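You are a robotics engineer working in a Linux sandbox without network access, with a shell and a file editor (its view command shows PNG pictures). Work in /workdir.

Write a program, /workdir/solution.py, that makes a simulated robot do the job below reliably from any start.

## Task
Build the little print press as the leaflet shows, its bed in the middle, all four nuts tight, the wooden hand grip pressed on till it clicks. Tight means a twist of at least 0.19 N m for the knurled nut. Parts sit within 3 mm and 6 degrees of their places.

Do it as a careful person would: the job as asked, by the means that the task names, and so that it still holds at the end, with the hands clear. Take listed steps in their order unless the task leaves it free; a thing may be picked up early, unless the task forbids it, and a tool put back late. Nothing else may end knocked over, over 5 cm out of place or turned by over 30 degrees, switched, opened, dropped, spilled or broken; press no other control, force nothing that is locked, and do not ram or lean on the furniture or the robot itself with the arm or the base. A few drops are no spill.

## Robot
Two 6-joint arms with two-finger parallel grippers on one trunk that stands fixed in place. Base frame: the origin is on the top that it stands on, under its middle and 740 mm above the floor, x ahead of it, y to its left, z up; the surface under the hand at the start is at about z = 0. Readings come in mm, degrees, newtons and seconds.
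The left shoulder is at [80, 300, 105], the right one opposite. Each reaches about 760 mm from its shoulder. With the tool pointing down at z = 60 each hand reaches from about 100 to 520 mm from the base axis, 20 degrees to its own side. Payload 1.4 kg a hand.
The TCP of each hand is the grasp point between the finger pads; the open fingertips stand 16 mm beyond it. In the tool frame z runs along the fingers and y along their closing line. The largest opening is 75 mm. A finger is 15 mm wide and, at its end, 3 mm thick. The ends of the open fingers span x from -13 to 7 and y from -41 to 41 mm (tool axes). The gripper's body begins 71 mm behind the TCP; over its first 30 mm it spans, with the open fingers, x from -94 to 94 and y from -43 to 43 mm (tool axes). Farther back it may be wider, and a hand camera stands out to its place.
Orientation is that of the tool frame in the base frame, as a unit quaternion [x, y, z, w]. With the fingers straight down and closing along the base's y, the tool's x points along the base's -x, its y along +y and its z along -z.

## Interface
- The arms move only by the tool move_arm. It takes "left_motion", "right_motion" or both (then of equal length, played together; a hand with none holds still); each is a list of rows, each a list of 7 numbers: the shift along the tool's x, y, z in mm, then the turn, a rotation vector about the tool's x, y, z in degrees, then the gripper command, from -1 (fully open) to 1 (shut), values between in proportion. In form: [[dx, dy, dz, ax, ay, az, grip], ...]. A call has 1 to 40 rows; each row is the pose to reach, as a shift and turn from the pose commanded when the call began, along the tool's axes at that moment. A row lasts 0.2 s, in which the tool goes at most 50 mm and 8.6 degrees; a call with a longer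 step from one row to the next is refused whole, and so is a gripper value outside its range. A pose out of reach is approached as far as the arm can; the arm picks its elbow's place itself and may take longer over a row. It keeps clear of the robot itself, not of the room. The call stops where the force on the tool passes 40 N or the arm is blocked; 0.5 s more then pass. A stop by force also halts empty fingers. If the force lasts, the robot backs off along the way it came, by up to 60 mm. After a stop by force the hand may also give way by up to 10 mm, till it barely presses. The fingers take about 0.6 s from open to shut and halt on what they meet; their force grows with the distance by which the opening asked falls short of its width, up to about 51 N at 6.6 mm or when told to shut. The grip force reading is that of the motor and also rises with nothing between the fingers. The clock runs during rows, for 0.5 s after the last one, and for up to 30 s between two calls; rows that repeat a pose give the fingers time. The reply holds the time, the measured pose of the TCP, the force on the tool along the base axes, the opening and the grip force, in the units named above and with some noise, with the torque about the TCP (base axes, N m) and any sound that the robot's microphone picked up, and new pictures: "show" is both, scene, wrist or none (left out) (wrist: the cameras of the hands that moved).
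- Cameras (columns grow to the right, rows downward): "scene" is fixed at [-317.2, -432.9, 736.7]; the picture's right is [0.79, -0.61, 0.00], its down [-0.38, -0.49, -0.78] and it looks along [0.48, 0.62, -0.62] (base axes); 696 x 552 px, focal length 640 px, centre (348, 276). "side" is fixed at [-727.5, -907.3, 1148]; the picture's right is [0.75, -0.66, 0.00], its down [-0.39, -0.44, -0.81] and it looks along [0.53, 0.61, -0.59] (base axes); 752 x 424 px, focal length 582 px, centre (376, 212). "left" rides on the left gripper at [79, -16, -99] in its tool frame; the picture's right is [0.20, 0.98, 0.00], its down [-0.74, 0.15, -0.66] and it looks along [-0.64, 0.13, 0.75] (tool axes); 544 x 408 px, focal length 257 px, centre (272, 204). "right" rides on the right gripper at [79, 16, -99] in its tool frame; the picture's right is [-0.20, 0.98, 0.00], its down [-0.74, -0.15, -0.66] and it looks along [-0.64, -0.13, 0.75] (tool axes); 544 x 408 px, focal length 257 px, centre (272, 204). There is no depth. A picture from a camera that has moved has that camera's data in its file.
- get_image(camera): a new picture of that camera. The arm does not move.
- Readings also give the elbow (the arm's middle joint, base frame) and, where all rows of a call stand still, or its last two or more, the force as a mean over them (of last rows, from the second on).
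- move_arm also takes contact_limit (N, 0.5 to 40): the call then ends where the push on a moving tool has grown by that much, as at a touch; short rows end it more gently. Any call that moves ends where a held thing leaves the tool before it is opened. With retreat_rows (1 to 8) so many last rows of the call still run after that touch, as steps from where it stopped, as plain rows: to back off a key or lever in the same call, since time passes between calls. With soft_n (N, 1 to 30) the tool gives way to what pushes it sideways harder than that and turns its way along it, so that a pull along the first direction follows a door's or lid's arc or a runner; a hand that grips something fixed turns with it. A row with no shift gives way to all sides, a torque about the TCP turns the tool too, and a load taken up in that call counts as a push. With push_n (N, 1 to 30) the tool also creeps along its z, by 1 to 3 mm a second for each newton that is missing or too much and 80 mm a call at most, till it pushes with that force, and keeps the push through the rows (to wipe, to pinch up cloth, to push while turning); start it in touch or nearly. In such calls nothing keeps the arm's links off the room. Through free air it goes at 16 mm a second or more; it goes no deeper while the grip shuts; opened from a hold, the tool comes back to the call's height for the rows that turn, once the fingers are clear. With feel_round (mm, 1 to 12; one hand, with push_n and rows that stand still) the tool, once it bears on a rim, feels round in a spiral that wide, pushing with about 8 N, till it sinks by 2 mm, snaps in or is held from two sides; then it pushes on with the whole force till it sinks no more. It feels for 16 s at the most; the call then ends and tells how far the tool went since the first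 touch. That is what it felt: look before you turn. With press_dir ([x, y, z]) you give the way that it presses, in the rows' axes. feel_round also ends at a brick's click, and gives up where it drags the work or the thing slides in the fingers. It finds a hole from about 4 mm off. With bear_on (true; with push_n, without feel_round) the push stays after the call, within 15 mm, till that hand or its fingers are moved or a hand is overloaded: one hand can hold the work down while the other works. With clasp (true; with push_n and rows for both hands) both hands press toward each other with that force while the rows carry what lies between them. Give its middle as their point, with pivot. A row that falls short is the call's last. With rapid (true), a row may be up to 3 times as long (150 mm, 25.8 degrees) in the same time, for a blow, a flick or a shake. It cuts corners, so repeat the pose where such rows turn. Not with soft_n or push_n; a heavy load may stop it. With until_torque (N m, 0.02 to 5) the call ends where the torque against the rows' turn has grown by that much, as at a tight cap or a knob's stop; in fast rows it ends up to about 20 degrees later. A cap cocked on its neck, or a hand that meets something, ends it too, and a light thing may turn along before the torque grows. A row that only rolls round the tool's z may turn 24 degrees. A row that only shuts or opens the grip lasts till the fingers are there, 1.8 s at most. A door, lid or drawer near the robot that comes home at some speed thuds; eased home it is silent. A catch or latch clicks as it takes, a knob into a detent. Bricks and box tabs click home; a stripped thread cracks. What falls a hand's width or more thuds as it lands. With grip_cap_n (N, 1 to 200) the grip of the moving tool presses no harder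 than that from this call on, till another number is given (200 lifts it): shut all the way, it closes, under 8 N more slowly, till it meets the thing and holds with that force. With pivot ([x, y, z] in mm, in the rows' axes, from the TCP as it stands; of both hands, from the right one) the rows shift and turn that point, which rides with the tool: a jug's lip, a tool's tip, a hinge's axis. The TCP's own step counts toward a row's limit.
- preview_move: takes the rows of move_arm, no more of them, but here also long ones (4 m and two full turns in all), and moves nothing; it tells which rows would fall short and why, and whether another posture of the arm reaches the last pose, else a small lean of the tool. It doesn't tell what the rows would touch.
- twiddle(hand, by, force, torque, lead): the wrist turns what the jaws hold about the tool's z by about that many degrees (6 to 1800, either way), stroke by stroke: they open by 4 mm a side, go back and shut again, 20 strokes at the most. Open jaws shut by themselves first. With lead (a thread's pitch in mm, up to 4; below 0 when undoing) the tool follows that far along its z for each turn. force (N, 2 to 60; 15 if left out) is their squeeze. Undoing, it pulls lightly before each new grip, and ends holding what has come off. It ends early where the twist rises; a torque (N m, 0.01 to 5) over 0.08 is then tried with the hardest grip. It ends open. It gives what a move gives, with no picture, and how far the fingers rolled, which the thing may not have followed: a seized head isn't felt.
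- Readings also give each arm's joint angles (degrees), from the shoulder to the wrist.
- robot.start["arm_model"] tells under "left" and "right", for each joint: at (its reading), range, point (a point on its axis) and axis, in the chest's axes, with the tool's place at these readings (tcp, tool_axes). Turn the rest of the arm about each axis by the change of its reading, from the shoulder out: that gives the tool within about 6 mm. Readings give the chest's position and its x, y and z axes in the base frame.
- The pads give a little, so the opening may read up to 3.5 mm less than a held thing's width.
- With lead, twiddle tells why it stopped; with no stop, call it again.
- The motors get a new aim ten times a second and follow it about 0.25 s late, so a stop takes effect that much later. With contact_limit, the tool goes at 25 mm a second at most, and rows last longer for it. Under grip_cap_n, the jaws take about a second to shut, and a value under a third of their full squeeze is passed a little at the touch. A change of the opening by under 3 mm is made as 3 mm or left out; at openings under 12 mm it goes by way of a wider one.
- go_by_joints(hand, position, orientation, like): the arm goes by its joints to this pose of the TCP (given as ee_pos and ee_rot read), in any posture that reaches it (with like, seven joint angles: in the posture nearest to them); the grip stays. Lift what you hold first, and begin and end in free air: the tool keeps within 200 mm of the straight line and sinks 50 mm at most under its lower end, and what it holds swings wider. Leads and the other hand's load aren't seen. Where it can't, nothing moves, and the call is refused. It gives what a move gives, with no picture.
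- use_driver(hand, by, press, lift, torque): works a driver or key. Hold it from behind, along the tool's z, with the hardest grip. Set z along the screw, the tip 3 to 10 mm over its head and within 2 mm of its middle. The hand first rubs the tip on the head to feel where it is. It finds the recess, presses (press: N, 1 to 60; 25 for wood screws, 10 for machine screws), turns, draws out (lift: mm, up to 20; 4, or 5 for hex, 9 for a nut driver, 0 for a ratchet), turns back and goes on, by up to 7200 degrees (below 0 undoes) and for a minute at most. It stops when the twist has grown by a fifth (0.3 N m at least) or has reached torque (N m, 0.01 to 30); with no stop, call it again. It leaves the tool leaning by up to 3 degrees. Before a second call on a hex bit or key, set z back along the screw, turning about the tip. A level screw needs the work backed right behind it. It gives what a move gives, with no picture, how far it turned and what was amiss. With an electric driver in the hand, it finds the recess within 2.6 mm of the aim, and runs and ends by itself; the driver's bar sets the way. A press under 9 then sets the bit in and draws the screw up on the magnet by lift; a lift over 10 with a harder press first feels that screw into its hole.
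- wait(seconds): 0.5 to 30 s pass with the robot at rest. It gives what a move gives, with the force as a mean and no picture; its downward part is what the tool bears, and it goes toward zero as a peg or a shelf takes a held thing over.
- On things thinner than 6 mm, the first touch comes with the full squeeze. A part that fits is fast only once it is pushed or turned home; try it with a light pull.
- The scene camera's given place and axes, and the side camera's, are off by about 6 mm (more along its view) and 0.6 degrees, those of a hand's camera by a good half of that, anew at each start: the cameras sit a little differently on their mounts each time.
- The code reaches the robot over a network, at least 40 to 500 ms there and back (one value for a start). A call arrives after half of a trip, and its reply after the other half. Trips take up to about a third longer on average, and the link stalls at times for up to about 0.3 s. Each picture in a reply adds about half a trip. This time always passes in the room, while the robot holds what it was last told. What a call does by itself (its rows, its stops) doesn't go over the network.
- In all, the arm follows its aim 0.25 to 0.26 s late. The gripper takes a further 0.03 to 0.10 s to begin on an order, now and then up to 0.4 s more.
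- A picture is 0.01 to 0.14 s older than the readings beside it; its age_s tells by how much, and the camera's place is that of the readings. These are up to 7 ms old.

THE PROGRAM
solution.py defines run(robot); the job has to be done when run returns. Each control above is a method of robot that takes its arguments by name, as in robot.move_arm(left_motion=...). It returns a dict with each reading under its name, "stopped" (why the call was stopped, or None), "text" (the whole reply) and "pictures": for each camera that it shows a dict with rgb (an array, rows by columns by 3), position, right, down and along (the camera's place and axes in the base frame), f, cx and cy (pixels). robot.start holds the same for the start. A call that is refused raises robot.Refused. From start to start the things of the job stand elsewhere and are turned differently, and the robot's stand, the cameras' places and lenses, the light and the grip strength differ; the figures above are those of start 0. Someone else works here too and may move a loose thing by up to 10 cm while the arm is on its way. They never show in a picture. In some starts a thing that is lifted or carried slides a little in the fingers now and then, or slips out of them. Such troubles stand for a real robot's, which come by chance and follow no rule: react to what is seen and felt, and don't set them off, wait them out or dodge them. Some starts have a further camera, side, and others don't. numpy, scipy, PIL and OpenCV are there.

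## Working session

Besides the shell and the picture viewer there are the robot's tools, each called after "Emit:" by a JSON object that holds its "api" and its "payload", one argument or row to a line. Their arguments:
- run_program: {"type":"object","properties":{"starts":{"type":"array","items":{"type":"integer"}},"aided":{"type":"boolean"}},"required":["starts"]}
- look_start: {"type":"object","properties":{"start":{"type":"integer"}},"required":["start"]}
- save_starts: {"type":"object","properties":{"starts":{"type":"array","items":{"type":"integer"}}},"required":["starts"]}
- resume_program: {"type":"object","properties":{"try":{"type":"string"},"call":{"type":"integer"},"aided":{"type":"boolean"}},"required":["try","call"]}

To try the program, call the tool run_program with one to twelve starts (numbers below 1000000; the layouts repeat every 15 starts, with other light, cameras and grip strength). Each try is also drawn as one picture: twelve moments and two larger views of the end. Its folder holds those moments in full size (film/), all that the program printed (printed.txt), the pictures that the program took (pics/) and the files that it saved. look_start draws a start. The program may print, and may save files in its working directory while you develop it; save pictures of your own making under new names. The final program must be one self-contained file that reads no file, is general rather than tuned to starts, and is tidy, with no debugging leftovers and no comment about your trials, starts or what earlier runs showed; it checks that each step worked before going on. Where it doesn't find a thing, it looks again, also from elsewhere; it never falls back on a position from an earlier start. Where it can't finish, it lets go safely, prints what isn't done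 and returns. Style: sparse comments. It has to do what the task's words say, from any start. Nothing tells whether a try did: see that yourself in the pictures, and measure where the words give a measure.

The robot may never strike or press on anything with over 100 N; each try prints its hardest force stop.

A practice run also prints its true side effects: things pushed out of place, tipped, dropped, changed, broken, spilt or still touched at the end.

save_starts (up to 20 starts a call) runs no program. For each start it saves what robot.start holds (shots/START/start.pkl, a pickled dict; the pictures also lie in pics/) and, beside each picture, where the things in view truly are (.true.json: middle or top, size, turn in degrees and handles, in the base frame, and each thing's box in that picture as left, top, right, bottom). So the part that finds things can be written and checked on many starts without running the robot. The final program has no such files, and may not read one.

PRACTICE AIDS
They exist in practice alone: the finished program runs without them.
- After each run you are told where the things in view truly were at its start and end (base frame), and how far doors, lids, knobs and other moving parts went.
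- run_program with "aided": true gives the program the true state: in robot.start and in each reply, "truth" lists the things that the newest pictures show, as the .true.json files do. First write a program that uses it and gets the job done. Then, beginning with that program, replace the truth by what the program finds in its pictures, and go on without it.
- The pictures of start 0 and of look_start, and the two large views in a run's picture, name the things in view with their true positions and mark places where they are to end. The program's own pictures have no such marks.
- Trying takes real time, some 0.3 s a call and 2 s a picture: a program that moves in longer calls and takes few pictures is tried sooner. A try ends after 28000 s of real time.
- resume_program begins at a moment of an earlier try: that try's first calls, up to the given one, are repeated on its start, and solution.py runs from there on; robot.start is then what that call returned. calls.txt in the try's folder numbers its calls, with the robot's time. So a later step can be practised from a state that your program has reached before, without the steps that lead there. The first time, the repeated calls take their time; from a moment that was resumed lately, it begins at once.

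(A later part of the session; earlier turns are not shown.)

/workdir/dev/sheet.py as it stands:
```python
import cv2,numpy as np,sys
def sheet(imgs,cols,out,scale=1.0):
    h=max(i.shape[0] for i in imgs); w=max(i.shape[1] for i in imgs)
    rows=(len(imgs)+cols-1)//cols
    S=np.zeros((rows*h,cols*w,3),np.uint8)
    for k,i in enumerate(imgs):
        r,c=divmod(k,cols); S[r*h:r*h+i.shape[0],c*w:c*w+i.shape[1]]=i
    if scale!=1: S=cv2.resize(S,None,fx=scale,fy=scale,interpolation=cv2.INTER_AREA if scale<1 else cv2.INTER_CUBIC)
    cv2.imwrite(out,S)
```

View /workdir/v/a.png

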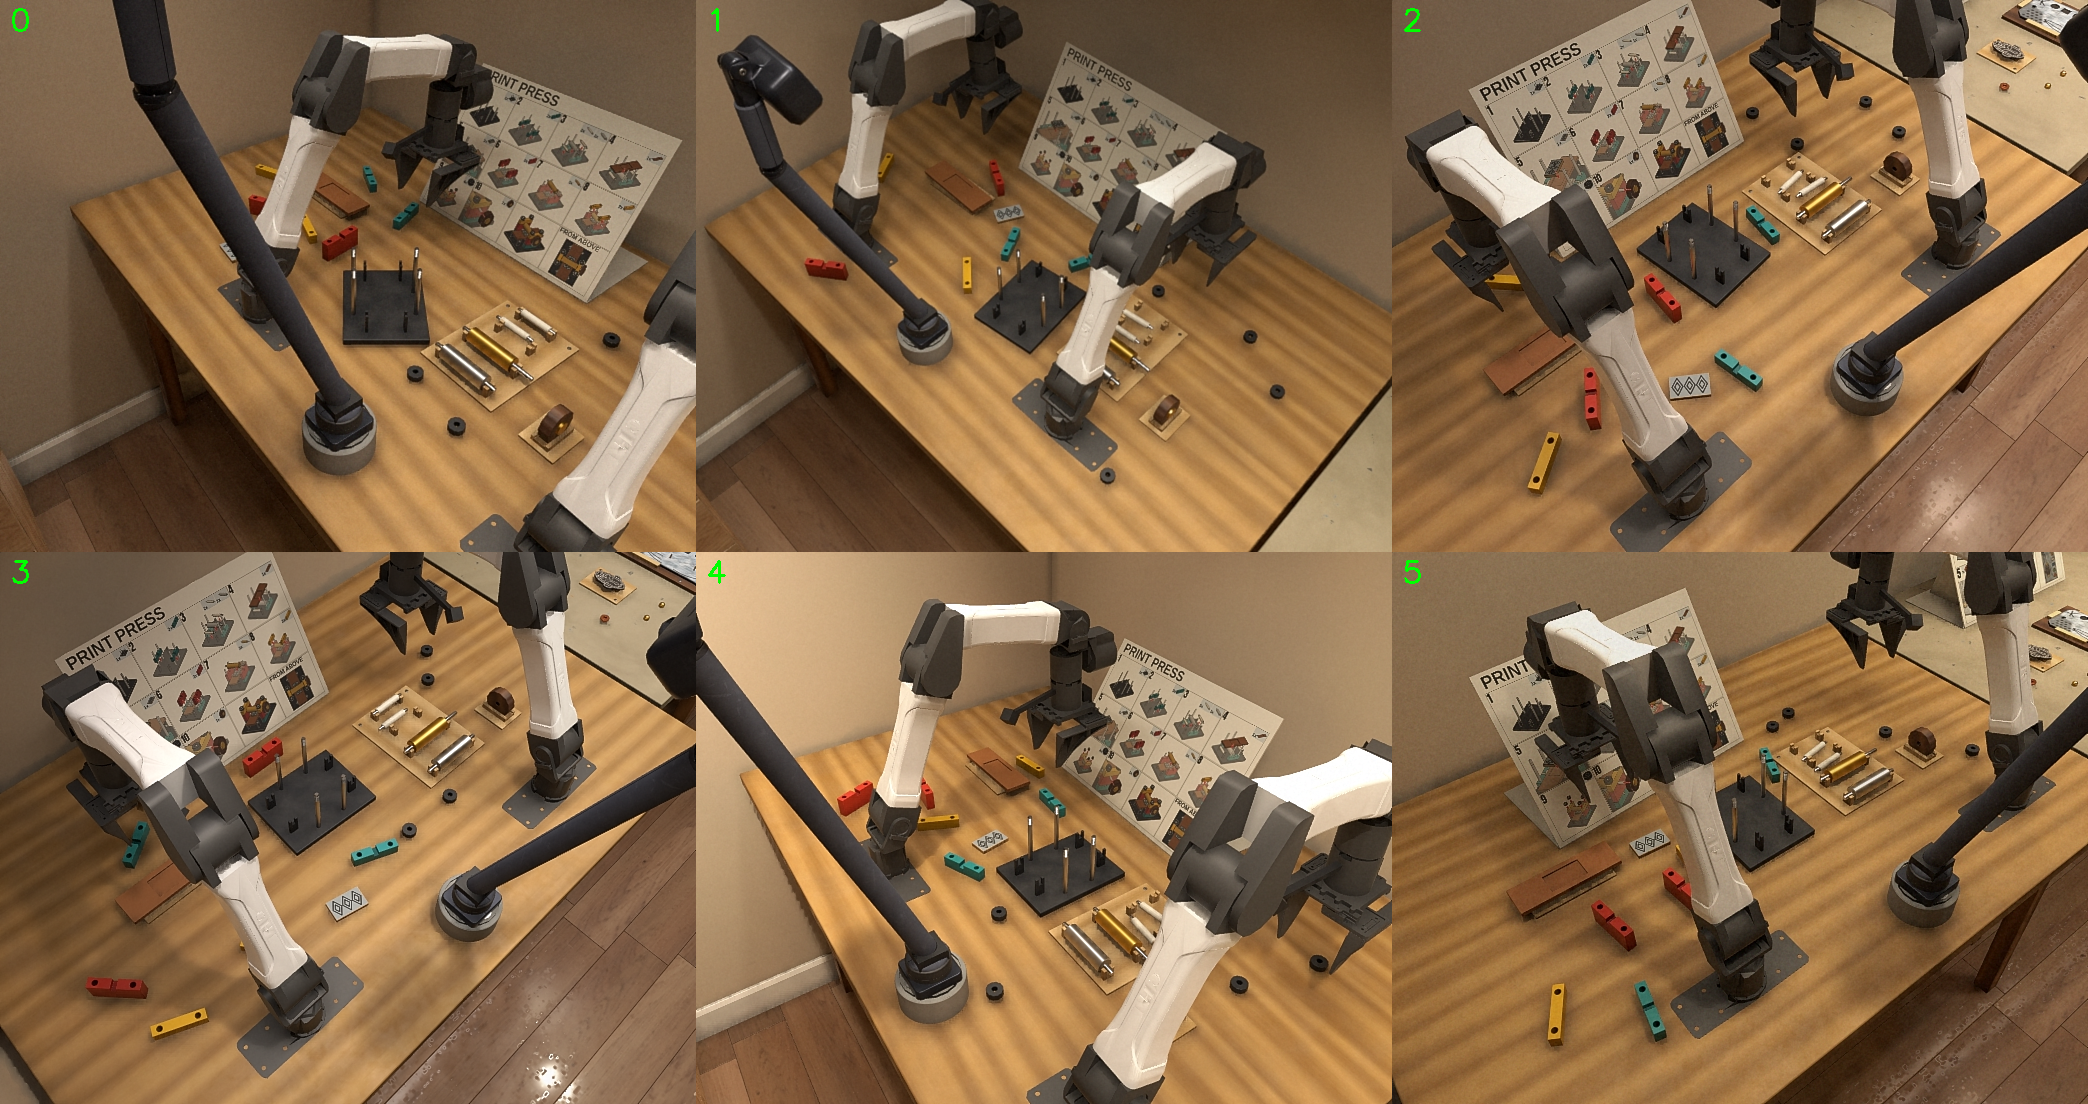

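View /workdir/v/b.png

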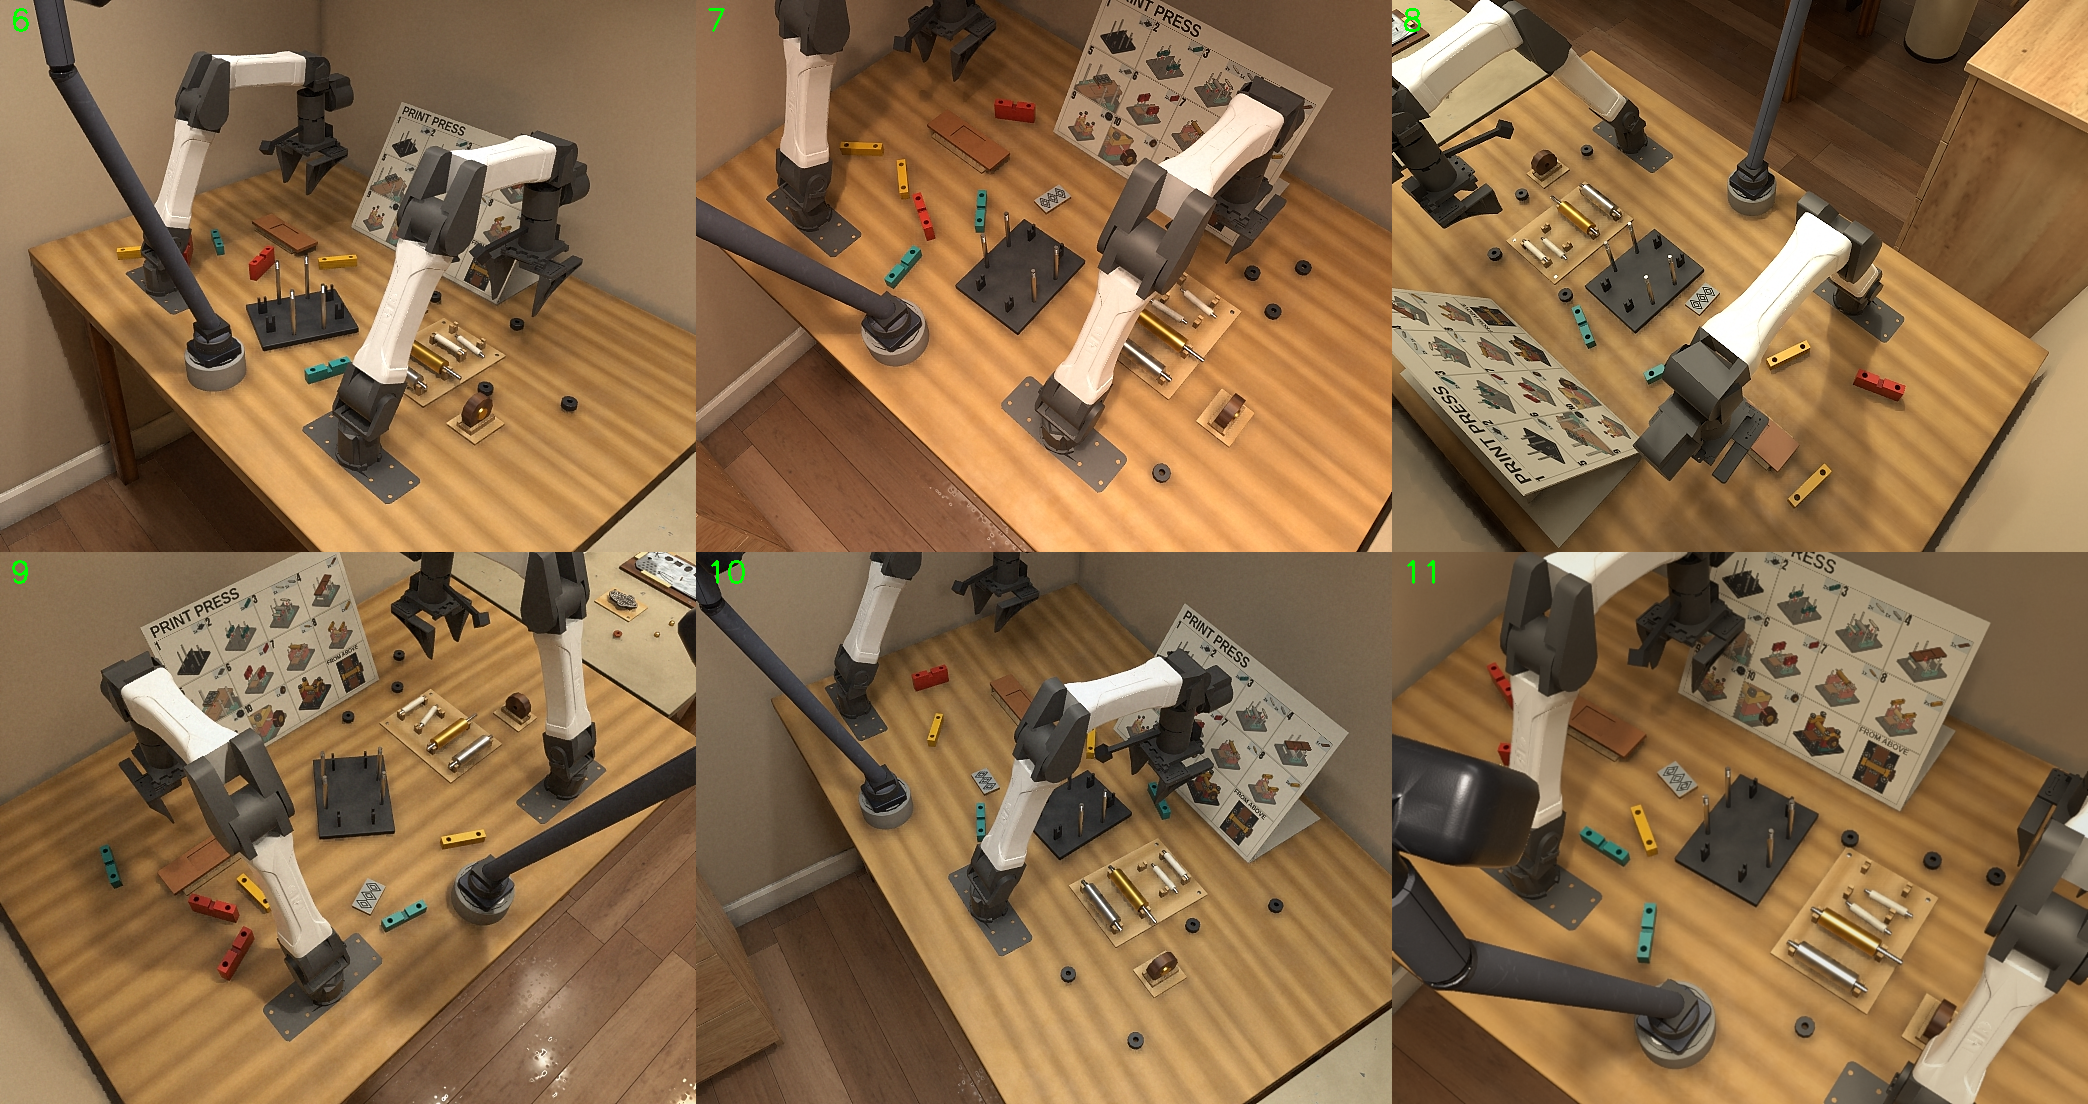

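View /workdir/v/c.png

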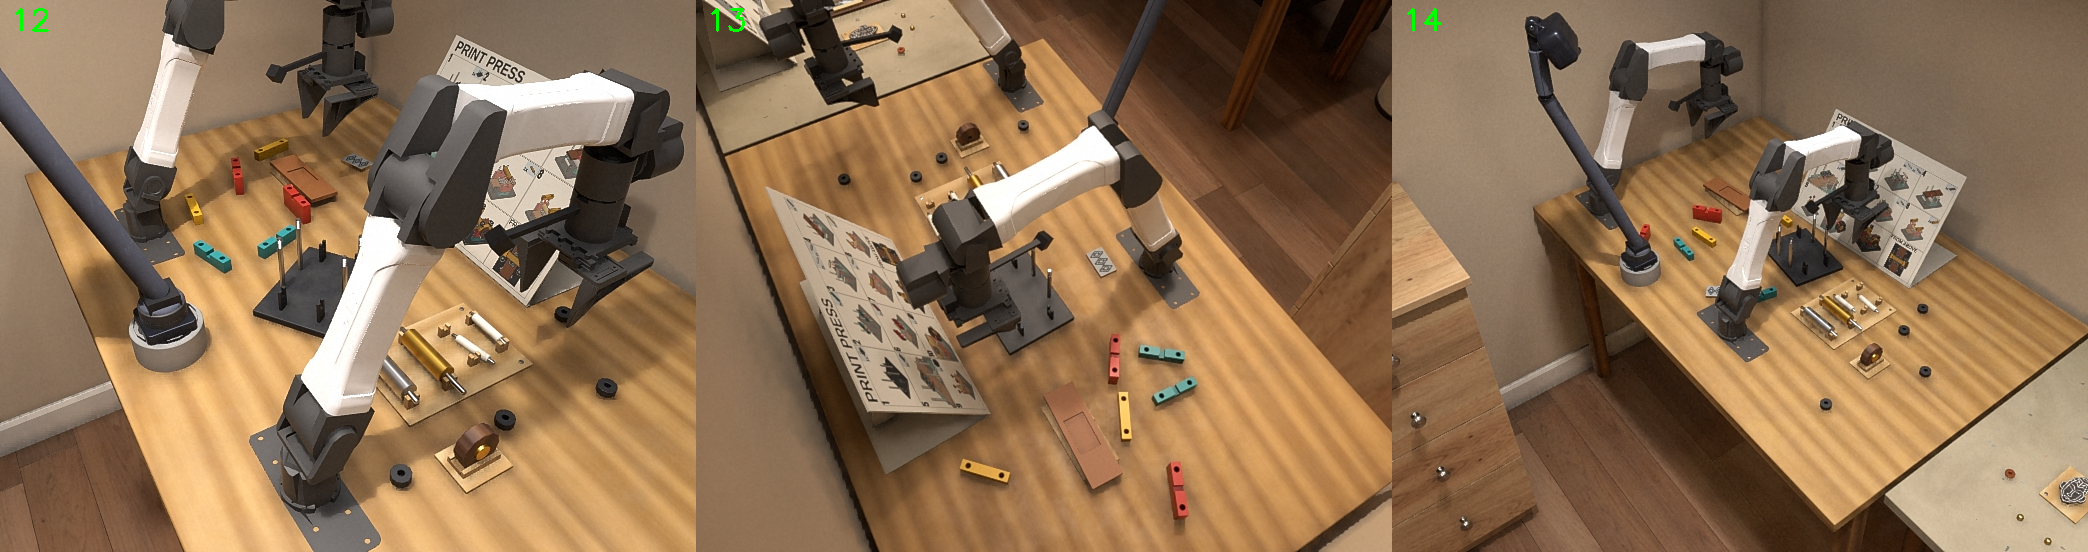

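```bash
cd /workdir; cat > dev/truth.py <<'E'
import json,glob
def truth(s):
    T={}
    for f in glob.glob(f'/workdir/shots/{s}/pics/*.true.json'):
        for t in json.load(open(f))['things']:
            T[(t['name'],tuple(t['centre']) if 'centre' in t else str(t))]=t
    return [T[k] for k in sorted(T)]
E
python3 -c "
import sys; sys.path.insert(0,'dev')
from truth import *
from collections import defaultdict
D=defaultdict(list)
for s in range(15):
    for t in truth(s): D[t['name']].append((s,t))
for n,l in D.items():
    print(n,l[0][1]['size'],[k for k in l[0][1]])
    print('  ',' '.join('%d:(%d,%d,%d|%d,%d)'%(s,*t['centre'],t['yaw'],t['tilt']) for s,t in l))
"
```

```text
brass drive roller [26.0, 26.0, 141.0] ['name', 'centre', 'size', 'yaw', 'tilt', 'foot_top_z']
   0:(285,-25,22|90,90) 1:(235,-275,22|90,90) 2:(285,-225,22|90,90) 3:(285,-225,22|90,90) 4:(285,-75,22|90,90) 5:(285,-125,22|90,90) 6:(285,-225,22|90,90) 7:(285,-325,22|90,90) 8:(285,-225,22|90,90) 9:(285,-225,22|90,90) 10:(285,-425,22|90,90) 11:(235,-125,22|90,90) 12:(285,-225,22|90,90) 13:(285,-25,22|90,90) 14:(285,-425,22|90,90)
knurled nut [26.0, 26.0, 16.0] ['name', 'centre', 'size', 'yaw', 'tilt', 'foot_top_z']
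   0:(143,-82,8|162,0) 0:(164,27,8|-164,0) 0:(461,-111,8|-164,0) 1:(36,-423,8|-10,0) 1:(367,-532,8|-56,0) 1:(433,-429,8|-107,0) 2:(310,-467,8|-163,0) 2:(414,-490,8|64,0) 2:(422,-299,8|-39,0) 3:(168,-147,8|129,0) 3:(387,-328,8|-69,0) 3:(443,-386,8|100,0) 4:(72,-50,8|65,0) 4:(157,81,8|-75,0) 4:(500,-274,8|-81,0) 5:(179,-348,8|-96,0) 5:(321,-261,8|162,0) 5:(474,-99,8|-21,0) 6:(308,-330,8|79,0) 6:(383,-440,8|-120,0) 6:(442,-84,8|164,0) 7:(440,-429,8|21,0) 7:(481,-364,8|103,0) 7:(548,-423,8|43,0) 8:(148,-348,8|-171,0) 8:(412,-102,8|157,0) 8:(444,-275,8|138,0) 9:(160,-432,8|-122,0) 9:(456,-234,8|-122,0) 9:(460,-98,8|-153,0) 10:(133,-645,8|85,0) 10:(342,-529,8|5,0) 10:(494,-575,8|0,0) 11:(93,-134,8|-50,0) 11:(405,-155,8|-163,0) 11:(433,-242,8|-113,0) 12:(152,-347,8|-71,0) 12:(307,-347,8|32,0) 12:(456,-375,8|145,0) 13:(315,-155,8|3,0) 13:(385,-134,8|-58,0) 13:(522,-204,8|-59,0) 14:(81,-599,8|105,0) 14:(313,-665,8|-143,0) 14:(369,-550,8|107,0)
lino block [36.0, 60.0, 8.0] ['name', 'centre', 'size', 'yaw', 'tilt', 'foot_top_z']
   0:(106,473,4|-6,0) 1:(342,134,4|63,0) 2:(174,189,4|144,0) 3:(143,128,4|167,0) 4:(243,261,4|99,0) 5:(359,262,4|176,0) 6:(385,-75,4|3,0) 7:(377,-2,4|-100,0) 8:(247,91,4|-87,0) 9:(127,144,4|21,0) 10:(198,-41,4|-2,0) 11:(313,237,4|-17,0) 12:(503,319,4|-167,0) 13:(155,245,4|-3,0) 14:(111,-178,4|48,0)
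plain steel roller [26.0, 26.0, 122.0] ['name', 'centre', 'size', 'yaw', 'tilt', 'foot_top_z']
   0:(225,-15,22|90,90) 1:(175,-265,22|90,90) 2:(225,-215,22|90,90) 3:(225,-215,22|90,90) 4:(225,-65,22|90,90) 5:(225,-115,22|90,90) 6:(225,-215,22|90,90) 7:(225,-315,22|90,90) 8:(225,-215,22|90,90) 9:(225,-215,22|90,90) 10:(225,-415,22|90,90) 11:(175,-115,22|90,90) 12:(225,-215,22|90,90) 13:(225,-15,22|90,90) 14:(225,-415,22|90,90)
press base [140.0, 180.0, 109.0] ['name', 'centre', 'size', 'yaw', 'tilt', 'foot_top_z']
   0:(228,177,55|-38,0) 1:(199,-79,55|-83,0) 2:(348,7,55|-84,0) 3:(330,34,55|-3,0) 4:(300,113,55|-89,0) 5:(295,100,55|-90,0) 6:(201,27,55|-111,0) 7:(218,-70,55|-88,0) 8:(288,-18,55|-91,0) 9:(305,26,55|54,0) 10:(304,-207,55|-85,0) 11:(287,86,55|93,0) 12:(238,-9,55|124,0) 13:(339,238,55|-178,0) 14:(358,-203,55|171,0)
press bed [56.0, 172.0, 8.0] ['name', 'centre', 'size', 'yaw', 'tilt', 'foot_top_z', 'box']
   0:(370,510,17|0,0) 1:(315,268,17|-3,0) 2:(370,310,17|0,0) 3:(370,310,17|0,0) 4:(376,458,17|1,0) 5:(370,410,17|0,0) 6:(365,305,17|0,0) 7:(370,210,17|0,0) 8:(370,310,17|0,0) 9:(370,310,17|0,0) 10:(370,110,17|0,0) 11:(320,410,17|0,0) 12:(369,303,17|1,0) 13:(370,516,17|-3,0) 14:(371,116,17|6,0)
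short bearing block [16.0, 80.0, 22.0] ['name', 'centre', 'size', 'yaw', 'tilt', 'foot_top_z', 'box']
   0:(438,357,11|109,0) 0:(472,516,11|-27,0) 1:(280,62,11|-63,0) 1:(357,-84,11|68,0) 2:(142,121,11|-83,0) 2:(321,-106,11|81,0) 3:(178,31,11|-22,0) 3:(465,311,11|-144,0) 4:(166,216,11|22,0) 4:(406,293,11|176,0) 5:(95,426,11|-103,0) 5:(385,-18,11|68,0) 6:(141,-127,11|76,0) 6:(233,372,11|-22,0) 7:(94,89,11|-80,0) 7:(267,74,11|130,0) 8:(389,142,11|-110,0) 8:(432,-27,11|158,0) 9:(60,125,11|-13,0) 9:(467,450,11|-105,0) 10:(138,-132,11|-29,0) 10:(463,-271,11|-15,0) 11:(81,112,11|121,0) 11:(154,248,11|0,0) 12:(125,158,11|16,0) 12:(236,141,11|110,0) 13:(170,465,11|-129,0) 13:(191,533,11|-95,0) 14:(133,3,11|-4,0) 14:(180,-258,11|77,0)
tall bearing block [16.0, 80.0, 39.0] ['name', 'centre', 'size', 'yaw', 'tilt', 'foot_top_z']
   0:(223,540,19|27,0) 0:(268,354,19|97,0) 1:(-32,271,19|-145,0) 1:(390,223,19|-30,0) 2:(248,306,19|-124,0) 2:(315,122,19|-95,0) 3:(272,474,19|133,0) 3:(455,40,19|-180,0) 4:(82,515,19|112,0) 4:(205,463,19|173,0) 5:(228,282,19|-84,0) 5:(239,397,19|98,0) 6:(154,366,19|142,0) 6:(249,224,19|-63,0) 7:(186,137,19|152,0) 7:(485,192,19|31,0) 8:(175,435,19|19,0) 8:(266,195,19|-134,0) 9:(186,377,19|23,0) 9:(276,359,19|-57,0) 10:(237,280,19|83,0) 10:(345,-42,19|-44,0) 11:(205,448,19|26,0) 11:(292,581,19|-21,0) 12:(262,369,19|161,0) 12:(313,218,19|179,0) 13:(251,433,19|145,0) 13:(288,667,19|152,0) 14:(66,94,19|-50,0) 14:(263,78,19|36,0)
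white guide roller [12.0, 12.0, 76.0] ['name', 'centre', 'size', 'yaw', 'tilt', 'foot_top_z']
   0:(358,1,11|54,90) 0:(390,-15,21|90,90) 1:(274,-252,11|-171,90) 1:(315,-249,11|167,90) 2:(325,-235,11|163,90) 2:(360,-217,11|8,90) 3:(361,-203,11|42,90) 3:(390,-215,21|90,90) 4:(326,-79,11|-50,90) 4:(366,-59,11|4,90) 5:(323,-110,11|96,90) 5:(363,-112,11|-175,90) 6:(340,-215,21|90,90) 6:(374,-235,11|169,90) 7:(325,-299,11|-91,90) 7:(371,-328,11|145,90) 8:(360,-200,11|10,90) 8:(390,-215,21|90,90) 9:(352,-225,11|29,90) 9:(390,-215,21|90,90) 10:(360,-424,11|-8,90) 10:(390,-415,21|90,90) 11:(272,-124,11|-5,90) 11:(308,-136,11|141,90) 12:(353,-230,11|95,90) 12:(390,-215,21|90,90) 13:(340,-15,21|90,90) 13:(404,5,11|-100,90) 14:(323,-400,11|-69,90) 14:(366,-435,11|-25,90)
yoke [16.0, 80.0, 20.0] ['name', 'centre', 'size', 'yaw', 'tilt', 'foot_top_z']
   0:(255,443,10|-19,0) 0:(313,669,10|-159,0) 1:(161,64,10|-41,0) 1:(241,437,10|-58,0) 2:(219,409,10|36,0) 2:(515,278,10|132,0) 3:(169,438,10|156,0) 3:(172,271,10|127,0) 4:(186,361,10|66,0) 4:(445,436,10|-173,0) 5:(166,526,10|59,0) 5:(275,235,10|-96,0) 6:(79,445,10|-119,0) 6:(381,139,10|-120,0) 7:(221,350,10|39,0) 7:(223,235,10|142,0) 8:(231,284,10|68,0) 8:(380,446,10|-98,0) 9:(99,-60,10|151,0) 9:(258,288,10|94,0) 10:(176,137,10|140,0) 10:(439,-66,10|143,0) 11:(119,453,10|-130,0) 11:(208,218,10|-34,0) 12:(151,314,10|172,0) 12:(373,449,10|104,0) 13:(291,526,10|151,0) 13:(536,490,10|-136,0) 14:(204,11,10|-173,0) 14:(420,-47,10|0,0)
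```

```bash
cd /workdir; python3 -c "
import cv2,numpy as np
im=cv2.imread('shots/11/pics/000_scene.png'); c=im[0:270,270:620]
cv2.imwrite('v/a.png',cv2.resize(c,None,fx=4,fy=4,interpolation=cv2.INTER_CUBIC))
im=cv2.imread('shots/2/pics/000_scene.png'); c=im[0:240,60:370]
cv2.imwrite('v/b.png',cv2.resize(c,None,fx=4,fy=4,interpolation=cv2.INTER_CUBIC))
"
```

```text
(no output)
```

View /workdir/v/a.png

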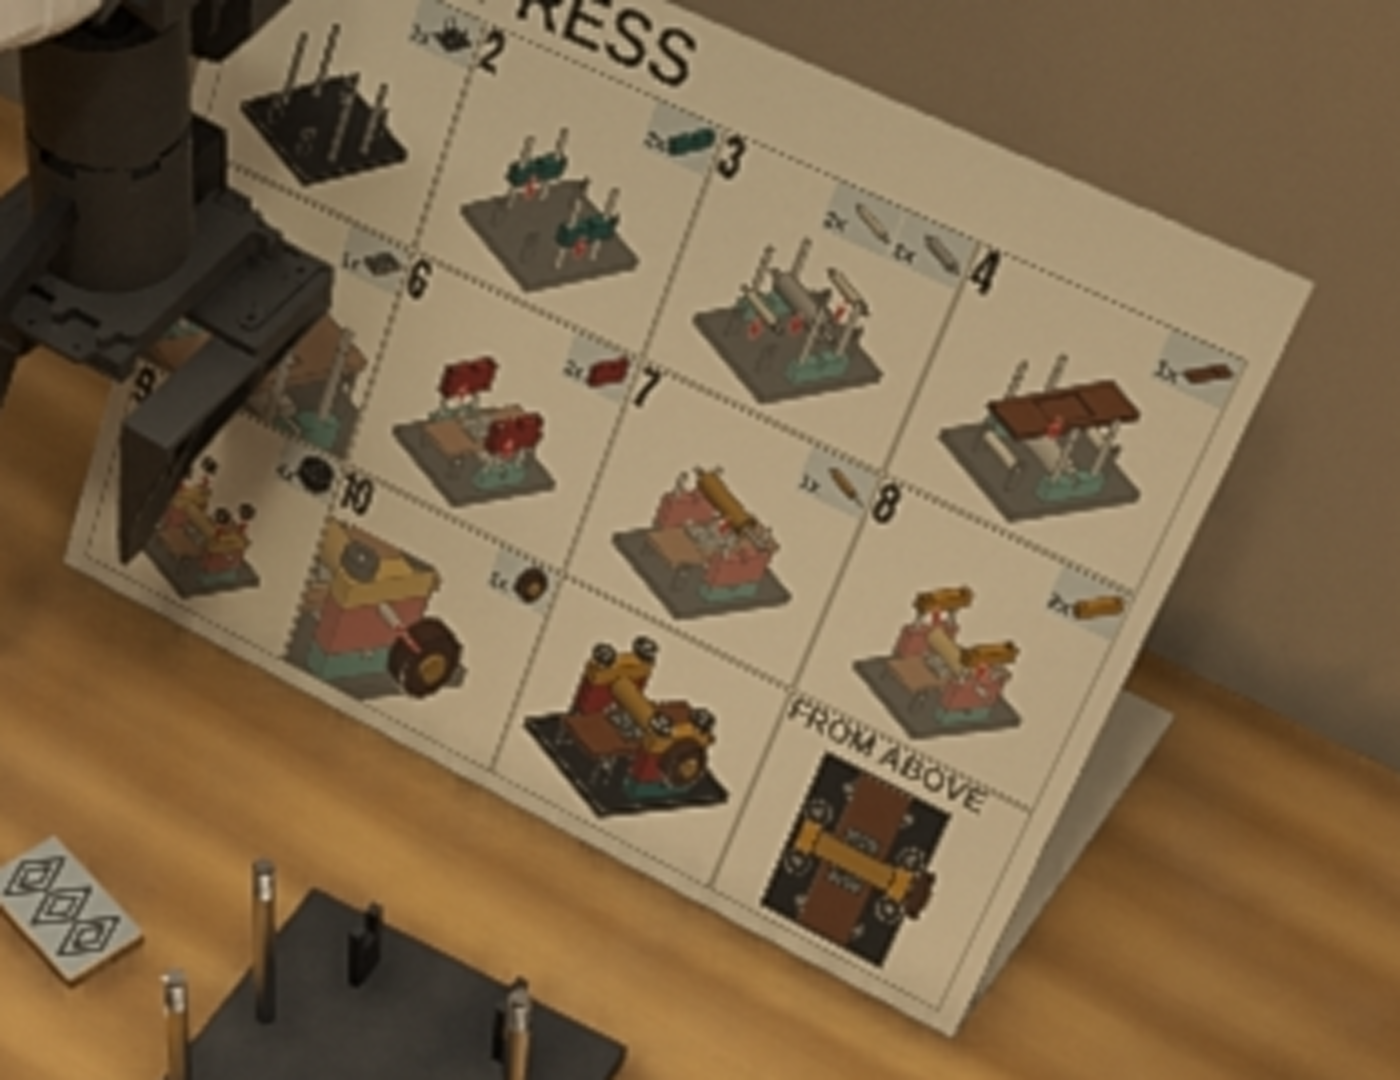

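Emit:
{"api": "look_start", "payload": {
  "start": 3
}}

```text
clock: 0.0
left_ee_pos: [398.3, 297.3, 136.0]
left_ee_rot: [-0.002, 1.0, -0.003, 0.002]
left_force: [-0.4, -0.3, -0.3]
left_moment: [-0.03, 0.03, 0.0]
left_finger_gap: 75.1
left_grasp_force: 0.0
left_joint angles: [0.3, 25.0, 0.0, 71.5, 83.3, 89.7, 0.4]
left_elbow: [191.0, 298.9, 344.0]
right_ee_pos: [399.2, -297.3, 131.1]
right_ee_rot: [0.002, 1.0, 0.003, 0.004]
right_force: [0.1, 0.3, -0.1]
right_moment: [-0.04, 0.0, 0.0]
right_finger_gap: 75.1
right_grasp_force: 0.0
right_joint angles: [0.2, 24.9, 0.0, 72.7, 82.0, 89.7, 0.4]
right_elbow: [191.0, -298.9, 345.2]
chest position: [-0.2, 0.1, 105.1]
chest axes: [[1.0, 0.0, 0.0], [0.0, 1.0, 0.0], [0.0, 0.0, 1.0]]
pictures: runs/002_start3/pics/000_scene.png, runs/002_start3/pics/000_right.png, runs/002_start3/pics/000_left.png, runs/002_start3/pics/000_side.png
```

View /workdir/runs/002_start3/pics/000_scene.png

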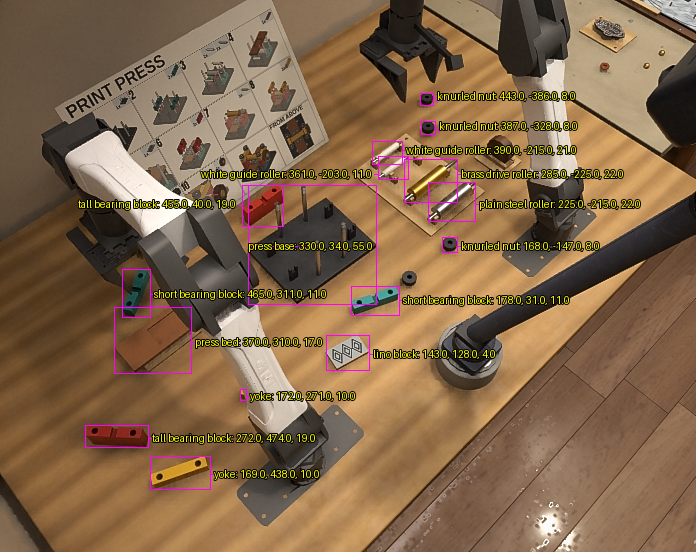

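```bash
cd /workdir; cat > solution.py <<'E'
import numpy as np, os, sys, pickle, time
from scipy.spatial.transform import Rotation as Rot
def Rz(a): return Rot.from_euler('z',a,degrees=True).as_matrix()
def Ry(a): return Rot.from_euler('y',a,degrees=True).as_matrix()
def Rx(a): return Rot.from_euler('x',a,degrees=True).as_matrix()
DOWN=np.diag([-1.,1,-1])
class Arm:
    def __init__(s,robot,side):
        s.r=robot; s.side=side; st=robot.start
        s.p=np.array(st[side+'_ee_pos']); s.R=Rot.from_quat(st[side+'_ee_rot']).as_matrix(); s.g=-1
    def go(s,p,R,show='wrist',hold=2,**k):
        d=s.R.T@(np.array(p)-s.p); w=Rot.from_matrix(s.R.T@R).as_rotvec(degrees=True)
        n=int(max(1,np.ceil(np.linalg.norm(d)/30),np.ceil(np.linalg.norm(w)/7)))
        rows=[list(d*i/n)+list(w*i/n)+[s.g] for i in range(1,n+1)]
        rows+=[rows[-1]]*hold
        r=s.r.move_arm(**{s.side+'_motion':[[float(x) for x in q] for q in rows]},show=show,**k)
        s.p=np.array(p,float); s.R=R
        Rm=Rot.from_quat(r[s.side+'_ee_rot']).as_matrix()
        print(s.side,p,'err',np.round(np.array(r[s.side+'_ee_pos'])-s.p,1),np.round(Rot.from_matrix(Rm@R.T).as_rotvec(degrees=True),1),r['stopped'],r[s.side+'_force'],r[s.side+'_joint angles'],r['clock'])
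        return r
def run(robot):
    print(os.getcwd(), os.listdir('.'), os.path.exists('/workdir/dev/sheet.py'))
    L=Arm(robot,'left')
    r=L.go([350,250,220],DOWN); print(r['text']); print(r.keys())
    for y in (220,130,40,-30):
        r=L.go([380,y,230],Ry(-25)@DOWN)
    for y in (0,90,180):
        r=L.go([400,y,170],Ry(-25)@DOWN)
    r=L.go([330,100,250],DOWN)
    r=L.go([330,30,220],Ry(20)@DOWN)
    print(r['text'])
    print(robot.preview_move(left_motion=[[0,0,-300,0,0,0,-1],[0,0,0,0,0,170,-1]])['text'])
E
```

```text
(no output)
```

Emit:
{"api": "run_program", "payload": {
  "starts": [3],
  "aided": true
}}

```text
start 3: the program ran to its end; ended at 17 s after 11 calls; force stops 0; side effects: none; picture: runs/003_start3/film.png
truly, at the start (base frame, mm): press base middle [330.0, 34.0, 55.0], turned -3.0 degrees; short bearing block middle [178.0, 31.0, 11.0], turned -22.0 degrees; short bearing block middle [465.0, 311.0, 11.0], turned -144.0 degrees; tall bearing block middle [272.0, 474.0, 19.0], turned 133.0 degrees; tall bearing block middle [455.0, 40.0, 19.0], turned -180.0 degrees; yoke middle [172.0, 271.0, 10.0], turned 127.0 degrees; yoke middle [169.0, 438.0, 10.0], turned 156.0 degrees; plain steel roller middle [225.0, -215.0, 22.0], turned 90.0 degrees; brass drive roller middle [285.0, -225.0, 22.0], turned 90.0 degrees; white guide roller middle [361.0, -203.0, 11.0], turned 42.0 degrees; white guide roller middle [390.0, -215.0, 21.0], turned 90.0 degrees; press bed middle [370.0, 310.0, 17.0], turned 0.0 degrees; lino block middle [143.0, 128.0, 4.0], turned 167.0 degrees; knurled nut middle [443.0, -386.0, 8.0], turned 100.0 degrees; knurled nut middle [387.0, -328.0, 8.0], turned -69.0 degrees; knurled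 nut middle [168.0, -147.0, 8.0], turned 129.0 degrees
truly, at the end (base frame, mm): press base middle [330.0, 34.0, 55.0], turned -3.0 degrees; short bearing block middle [178.0, 31.0, 11.0], turned -22.0 degrees; short bearing block middle [465.0, 311.0, 11.0], turned -144.0 degrees; tall bearing block middle [272.0, 474.0, 19.0], turned 133.0 degrees; tall bearing block middle [455.0, 40.0, 19.0], turned -180.0 degrees; yoke middle [172.0, 271.0, 10.0], turned 127.0 degrees; yoke middle [169.0, 438.0, 10.0], turned 156.0 degrees; plain steel roller middle [225.0, -215.0, 22.0], turned 90.0 degrees; brass drive roller middle [285.0, -225.0, 22.0], turned 90.0 degrees; white guide roller middle [361.0, -203.0, 11.0], turned 42.0 degrees; white guide roller middle [390.0, -215.0, 21.0], turned 90.0 degrees; press bed middle [370.0, 310.0, 17.0], turned 0.0 degrees; lino block middle [143.0, 128.0, 4.0], turned 167.0 degrees; knurled nut middle [443.0, -386.0, 8.0], turned 100.0 degrees; knurled nut middle [387.0, -328.0, 8.0], turned -69.0 degrees; knurled nut middle [168.0, -147.0, 8.0], turned 129.0 degrees
arm can', 'right_ee_pos', 'right_ee_rot', 'right_force', 'right_moment', 'right_finger_gap', 'right_grasp_force', 'right_joint angles', 'right_elbow', "left joints allow a turn about the tool's z of", 'chest position', 'chest axes', 'truth', 'pictures'])
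left [380, 220, 230] err [ 31.3  30.8 -59.7] [-0.3 -0.2 -0.2] None [2.5, 0.2, 0.4] [8.6, 5.2, 0.0, 89.8, 60.1, 93.3, 7.7] 3.1
left [380, 130, 230] err [ 30.3  33.6 -56.4] [-0.4 -0.5 -0.2] None [-1.2, 0.3, -1.4] [23.0, 10.4, 0.0, 83.0, 62.6, 99.2, 20.9] 4.9
left [380, 40, 230] err [ 31.   32.4 -54.5] [-0.6 -0.5 -0.1] None [-1.0, 1.1, -0.9] [35.3, 22.2, 0.0, 66.9, 69.3, 104.0, 32.6] 6.7
left [380, -30, 230] err [ 32.7  31.4 -54.9] [-0.6 -0.4 -0.1] None [-0.6, 0.7, -0.2] [42.8, 37.5, 0.0, 43.2, 79.8, 106.5, 39.8] 8.5
left [400, 0, 170] err [ 32.8  33.3 -57.3] [ 0.1 -0.3  0.5] None [1.1, -1.0, 0.7] [38.1, 31.2, 0.0, 67.9, 60.7, 105.6, 35.7] 10.3
left [400, 90, 170] err [ 34.7  32.7 -56.6] [ 0.1 -0.3  0.5] None [0.8, -1.0, 1.5] [27.4, 19.0, 0.0, 85.6, 52.8, 101.7, 25.5] 12.1
left [400, 180, 170] err [ 33.8  33.3 -57.9] [ 0.1 -0.1  0.6] None [2.1, -0.3, 0.1] [14.3, 11.3, 0.0, 95.9, 48.5, 96.3, 13.4] 13.9
left [330, 100, 250] err [ 45.9  48.7 -74. ] [ 0.  -5.8  0. ] None [-2.4, 1.2, -0.8] [23.9, 23.6, 0.0, 63.4, 87.5, 92.4, 23.7] 15.8
left [330, 30, 220] err [ 45.2 117.1 -45.4] [ -0.2 -25.6   0.2] None [-1.2, -0.4, -0.3] [24.0, 23.8, 0.0, 63.5, 87.5, 92.1, 23.9] 16.9
clock: 16.9
left_ee_pos: [375.2, 147.1, 174.6]
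left_ee_rot: [-0.001, 0.999, -0.002, 0.049]
left_force: [-1.2, -0.4, -0.3]
left_moment: [0.02, -0.02, 0.02]
left_finger_gap: 75.1
left_grasp_force: 0.0
left_joint angles: [24.0, 23.8, 0.0, 63.5, 87.5, 92.1, 23.9]
left_elbow: [175.0, 249.0, 347.0]
left hand out of reach, approached as far as the arm can: row 1 (row 1: joint 4 at its end (1 is at the shoulder); short by 22.0 mm and 6.0 degrees)
right_ee_pos: [399.3, -297.2, 131.2]
right_ee_rot: [0.002, 1.0, 0.003, 0.004]
right_force: [-0.6, -0.8, -0.3]
right_moment: [-0.01, -0.02, -0.03]
right_finger_gap: 75.1
right_grasp_force: 0.0
right_joint angles: [0.3, 24.9, 0.0, 72.7, 82.0, 89.7, 0.4]
right_elbow: [191.0, -298.9, 345.2]
left joints allow a turn about the tool's z of: [150.0, -90.0]
chest position: [-0.2, 0.1, 105.1]
chest axes: [[1.0, 0.0, 0.0], [0.0, 1.0, 0.0], [0.0, 0.0, 1.0]]
left hand would fall short: row 1, 2 (row 1: joint 4 at its end (1 is at the shoulder); short by 299.0 mm and 0.0 degrees; no clear posture reaches the last pose from here)
```

```bash
cd /workdir; ls runs/003_start3 runs/003_start3/*/; head -c 3500 runs/003_start3/printed.txt; cat runs/003_start3/calls.txt | cut -c1-300
```

```text
runs/003_start3:
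calls.txt
film
film.png
pics
printed.txt
solution.py

runs/003_start3/film/:
00_0s.png
01_0s.png
02_7s.png
03_7s.png
04_7s.png
05_12s.png
06_12s.png
07_17s.png
08_17s.png
09_17s.png
10_17s.png
11_17s.png

runs/003_start3/pics/:
000_left.json
000_left.png
000_right.json
000_right.png
000_scene.json
000_scene.png
000_side.json
000_side.png
001_left.json
001_left.png
002_left.json
002_left.png
003_left.json
003_left.png
004_left.json
004_left.png
006_left.json
006_left.png
007_left.json
007_left.png
008_left.json
008_left.png
010_left.json
010_left.png
011_left.json
011_left.png
012_left.json
012_left.png
/workdir/runs/003_start3 ['.link', 'solution.py', 'printed.txt', 'pics'] True
left [350, 250, 220] err [ 33.  33. -59.] [-0.3 -0.2 -0.1] None [0.9, 0.3, -0.5] [2.5, 22.2, 0.0, 69.7, 87.9, 89.7, 2.5] 1.1
clock: 1.1
left_ee_pos: [383.0, 283.0, 161.0]
left_ee_rot: [0.001, 1.0, -0.003, 0.002]
left_force: [0.9, 0.3, -0.5]
left_moment: [0.01, -0.02, -0.02]
left_finger_gap: 75.1
left_grasp_force: 0.1
left_joint angles: [2.5, 22.2, 0.0, 69.7, 87.9, 89.7, 2.5]
left_elbow: [178.9, 295.1, 350.0]
left hand out of reach, approached as far as the arm can: row 2 (row 2: joint 4 at its end (1 is at the shoulder); short by 19.0 mm and 0.0 degrees)
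right_ee_pos: [399.3, -297.2, 131.2]
right_ee_rot: [0.002, 1.0, 0.003, 0.004]
right_force: [-0.4, 0.4, -0.3]
right_moment: [0.02, -0.01, -0.01]
right_finger_gap: 75.1
right_grasp_force: 0.1
right_joint angles: [0.3, 24.9, 0.0, 72.7, 82.0, 89.7, 0.4]
right_elbow: [191.0, -298.9, 345.2]
left joints allow a turn about the tool's z of: [120.0, -120.0]
chest position: [-0.2, 0.1, 105.1]
chest axes: [[1.0, 0.0, 0.0], [0.0, 1.0, 0.0], [0.0, 0.0, 1.0]]
dict_keys(['stopped', 'text', 'clock', 'left_ee_pos', 'left_ee_rot', 'left_force', 'left_moment', 'left_finger_gap', 'left_grasp_force', 'left_joint angles', 'left_elbow', 'left hand out of reach, approached as far as the arm can', 'right_ee_pos', 'right_ee_rot', 'right_force', 'right_moment', 'right_finger_gap', 'right_grasp_force', 'right_joint angles', 'right_elbow', "left joints allow a turn about the tool's z of", 'chest position', 'chest axes', 'truth', 'pictures'])
left [380, 220, 230] err [ 31.3  30.8 -59.7] [-0.3 -0.2 -0.2] None [2.5, 0.2, 0.4] [8.6, 5.2, 0.0, 89.8, 60.1, 93.3, 7.7] 3.1
left [380, 130, 230] err [ 30.3  33.6 -56.4] [-0.4 -0.5 -0.2] None [-1.2, 0.3, -1.4] [23.0, 10.4, 0.0, 83.0, 62.6, 99.2, 20.9] 4.9
left [380, 40, 230] err [ 31.   32.4 -54.5] [-0.6 -0.5 -0.1] None [-1.0, 1.1, -0.9] [35.3, 22.2, 0.0, 66.9, 69.3, 104.0, 32.6] 6.7
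left [380, -30, 230] err [ 32.7  31.4 -54.9] [-0.6 -0.4 -0.1] None [-0.6, 0.7, -0.2] [42.8, 37.5, 0.0, 43.2, 79.8, 106.5, 39.8] 8.5
left [400, 0, 170] err [ 32.8  33.3 -57.3] [ 0.1 -0.3  0.5] None [1.1, -1.0, 0.7] [38.1, 31.2, 0.0, 67.9, 60.7, 105.6, 35.7] 10.3
left [400, 90, 170] err [ 34.7  32.7 -56.6] [ 0.1 -0.3  0.5] None [0.8, -1.0, 1.5] [27.4, 19.0, 0.0, 85.6, 52.8, 101.7, 25.5] 12.1
left [400, 180, 170] err [ 33.8  33.3 -57.9] [ 0.1 -0.1  0.6] None [2.1, -0.3, 0.1] [14.3, 11.3, 0.0, 95.9, 48.5, 96.3, 13.4] 13.9
left [330, 100, 250] err [ 45.9  48.7 -74. ] [ 0.  -5.8  0. ] None [-2.4, 1.2, -0.8] [23.9, 23.6, 0.0, 63.4, 87.5, 92.4, 23.7] 15.8
left [330, 30, 220] err [ 45.2 117.1 -45.4] [ -0.2 -25.6   0.2] None [-1.2, -0.4, -0.3] [24.0, 23.8, 0.0, 63.5, 87.5, 92.1, 23.9] 16.9
clock: 16.9
left_ee_pos: [375.2, 147.1, 174.6]
left_ee_rot: [-0.001, 0.999, -0.002, 0.049]
left_force: [-1.2, -0.4, -0.3]
left_moment: [0.02, -0.02, 0.02]
left_finger_gap: 75.1
left_grasp_force: 0.0
left_joint angles: [24.0, 23.8, 0.0, 63.5, 87.5, 92.1, 23.9]
left_elbow: [175.0, 249.0, 347.0]
left hand out of reach, approached as far as the arm can: row 1 (row 1: joint 4 at its end (1 is at the shoulder); short by 22.0 mm and 6.0 degrees)
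right_ee_pos: [399.3, -297.2, 131.2]
right_ee_rot: [0.002, 1.0, 0.003, 0.004]
right_force: [-0.6, -0.8, -0.3]
right_moment: [-0.01, -0.02, -0.03]
right_finger_gap: 75.1
right_grasp_force: 0.0
right_joint angles: [0.3, 24.9, 0.0, 72.7, 82.0, 89.7, 0.4]
right_elbow: [191.0, -298.9, 345.2]
left joints allow a turn 1 1.1 s move_arm
2 3.1 s move_arm
3 4.9 s move_arm
4 6.7 s move_arm
5 8.5 s move_arm
6 10.3 s move_arm
7 12.1 s move_arm
8 13.9 s move_arm
9 15.8 s move_arm
10 16.9 s move_arm
11 17.2 s preview_move
```

View /workdir/runs/003_start3/film.png

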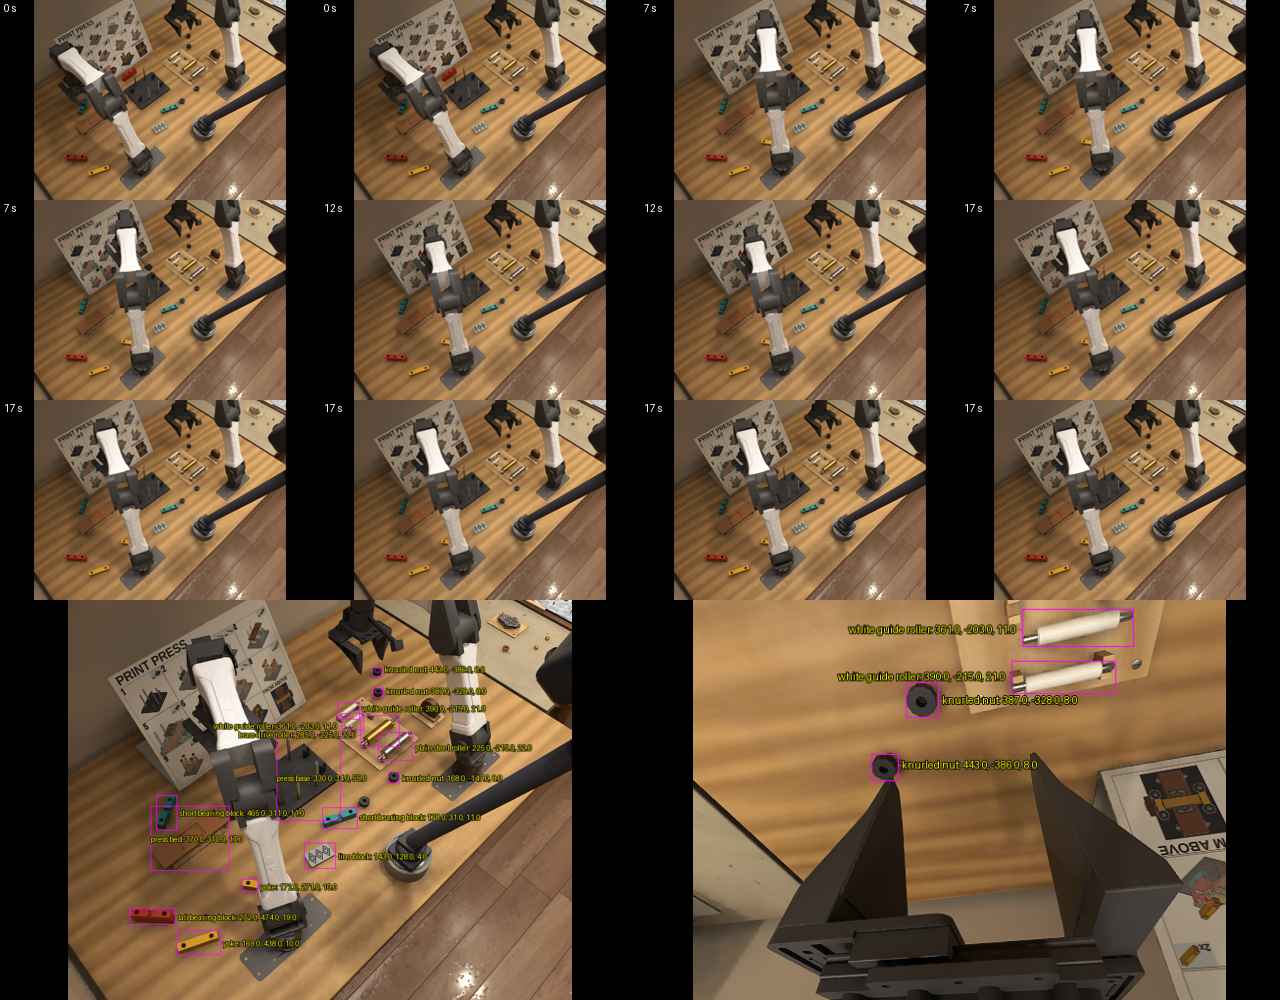

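```bash
cd /workdir; python3 -c "
import sys; sys.path.insert(0,'dev')
from sheet import *
ims=[cv2.imread(f'runs/003_start3/pics/{k:03d}_left.png')[::-1,::-1] for k in (2,3,4,6,7,8)]
sheet(ims,3,'v/a.png',1.2)"
```

```text
(no output)
```

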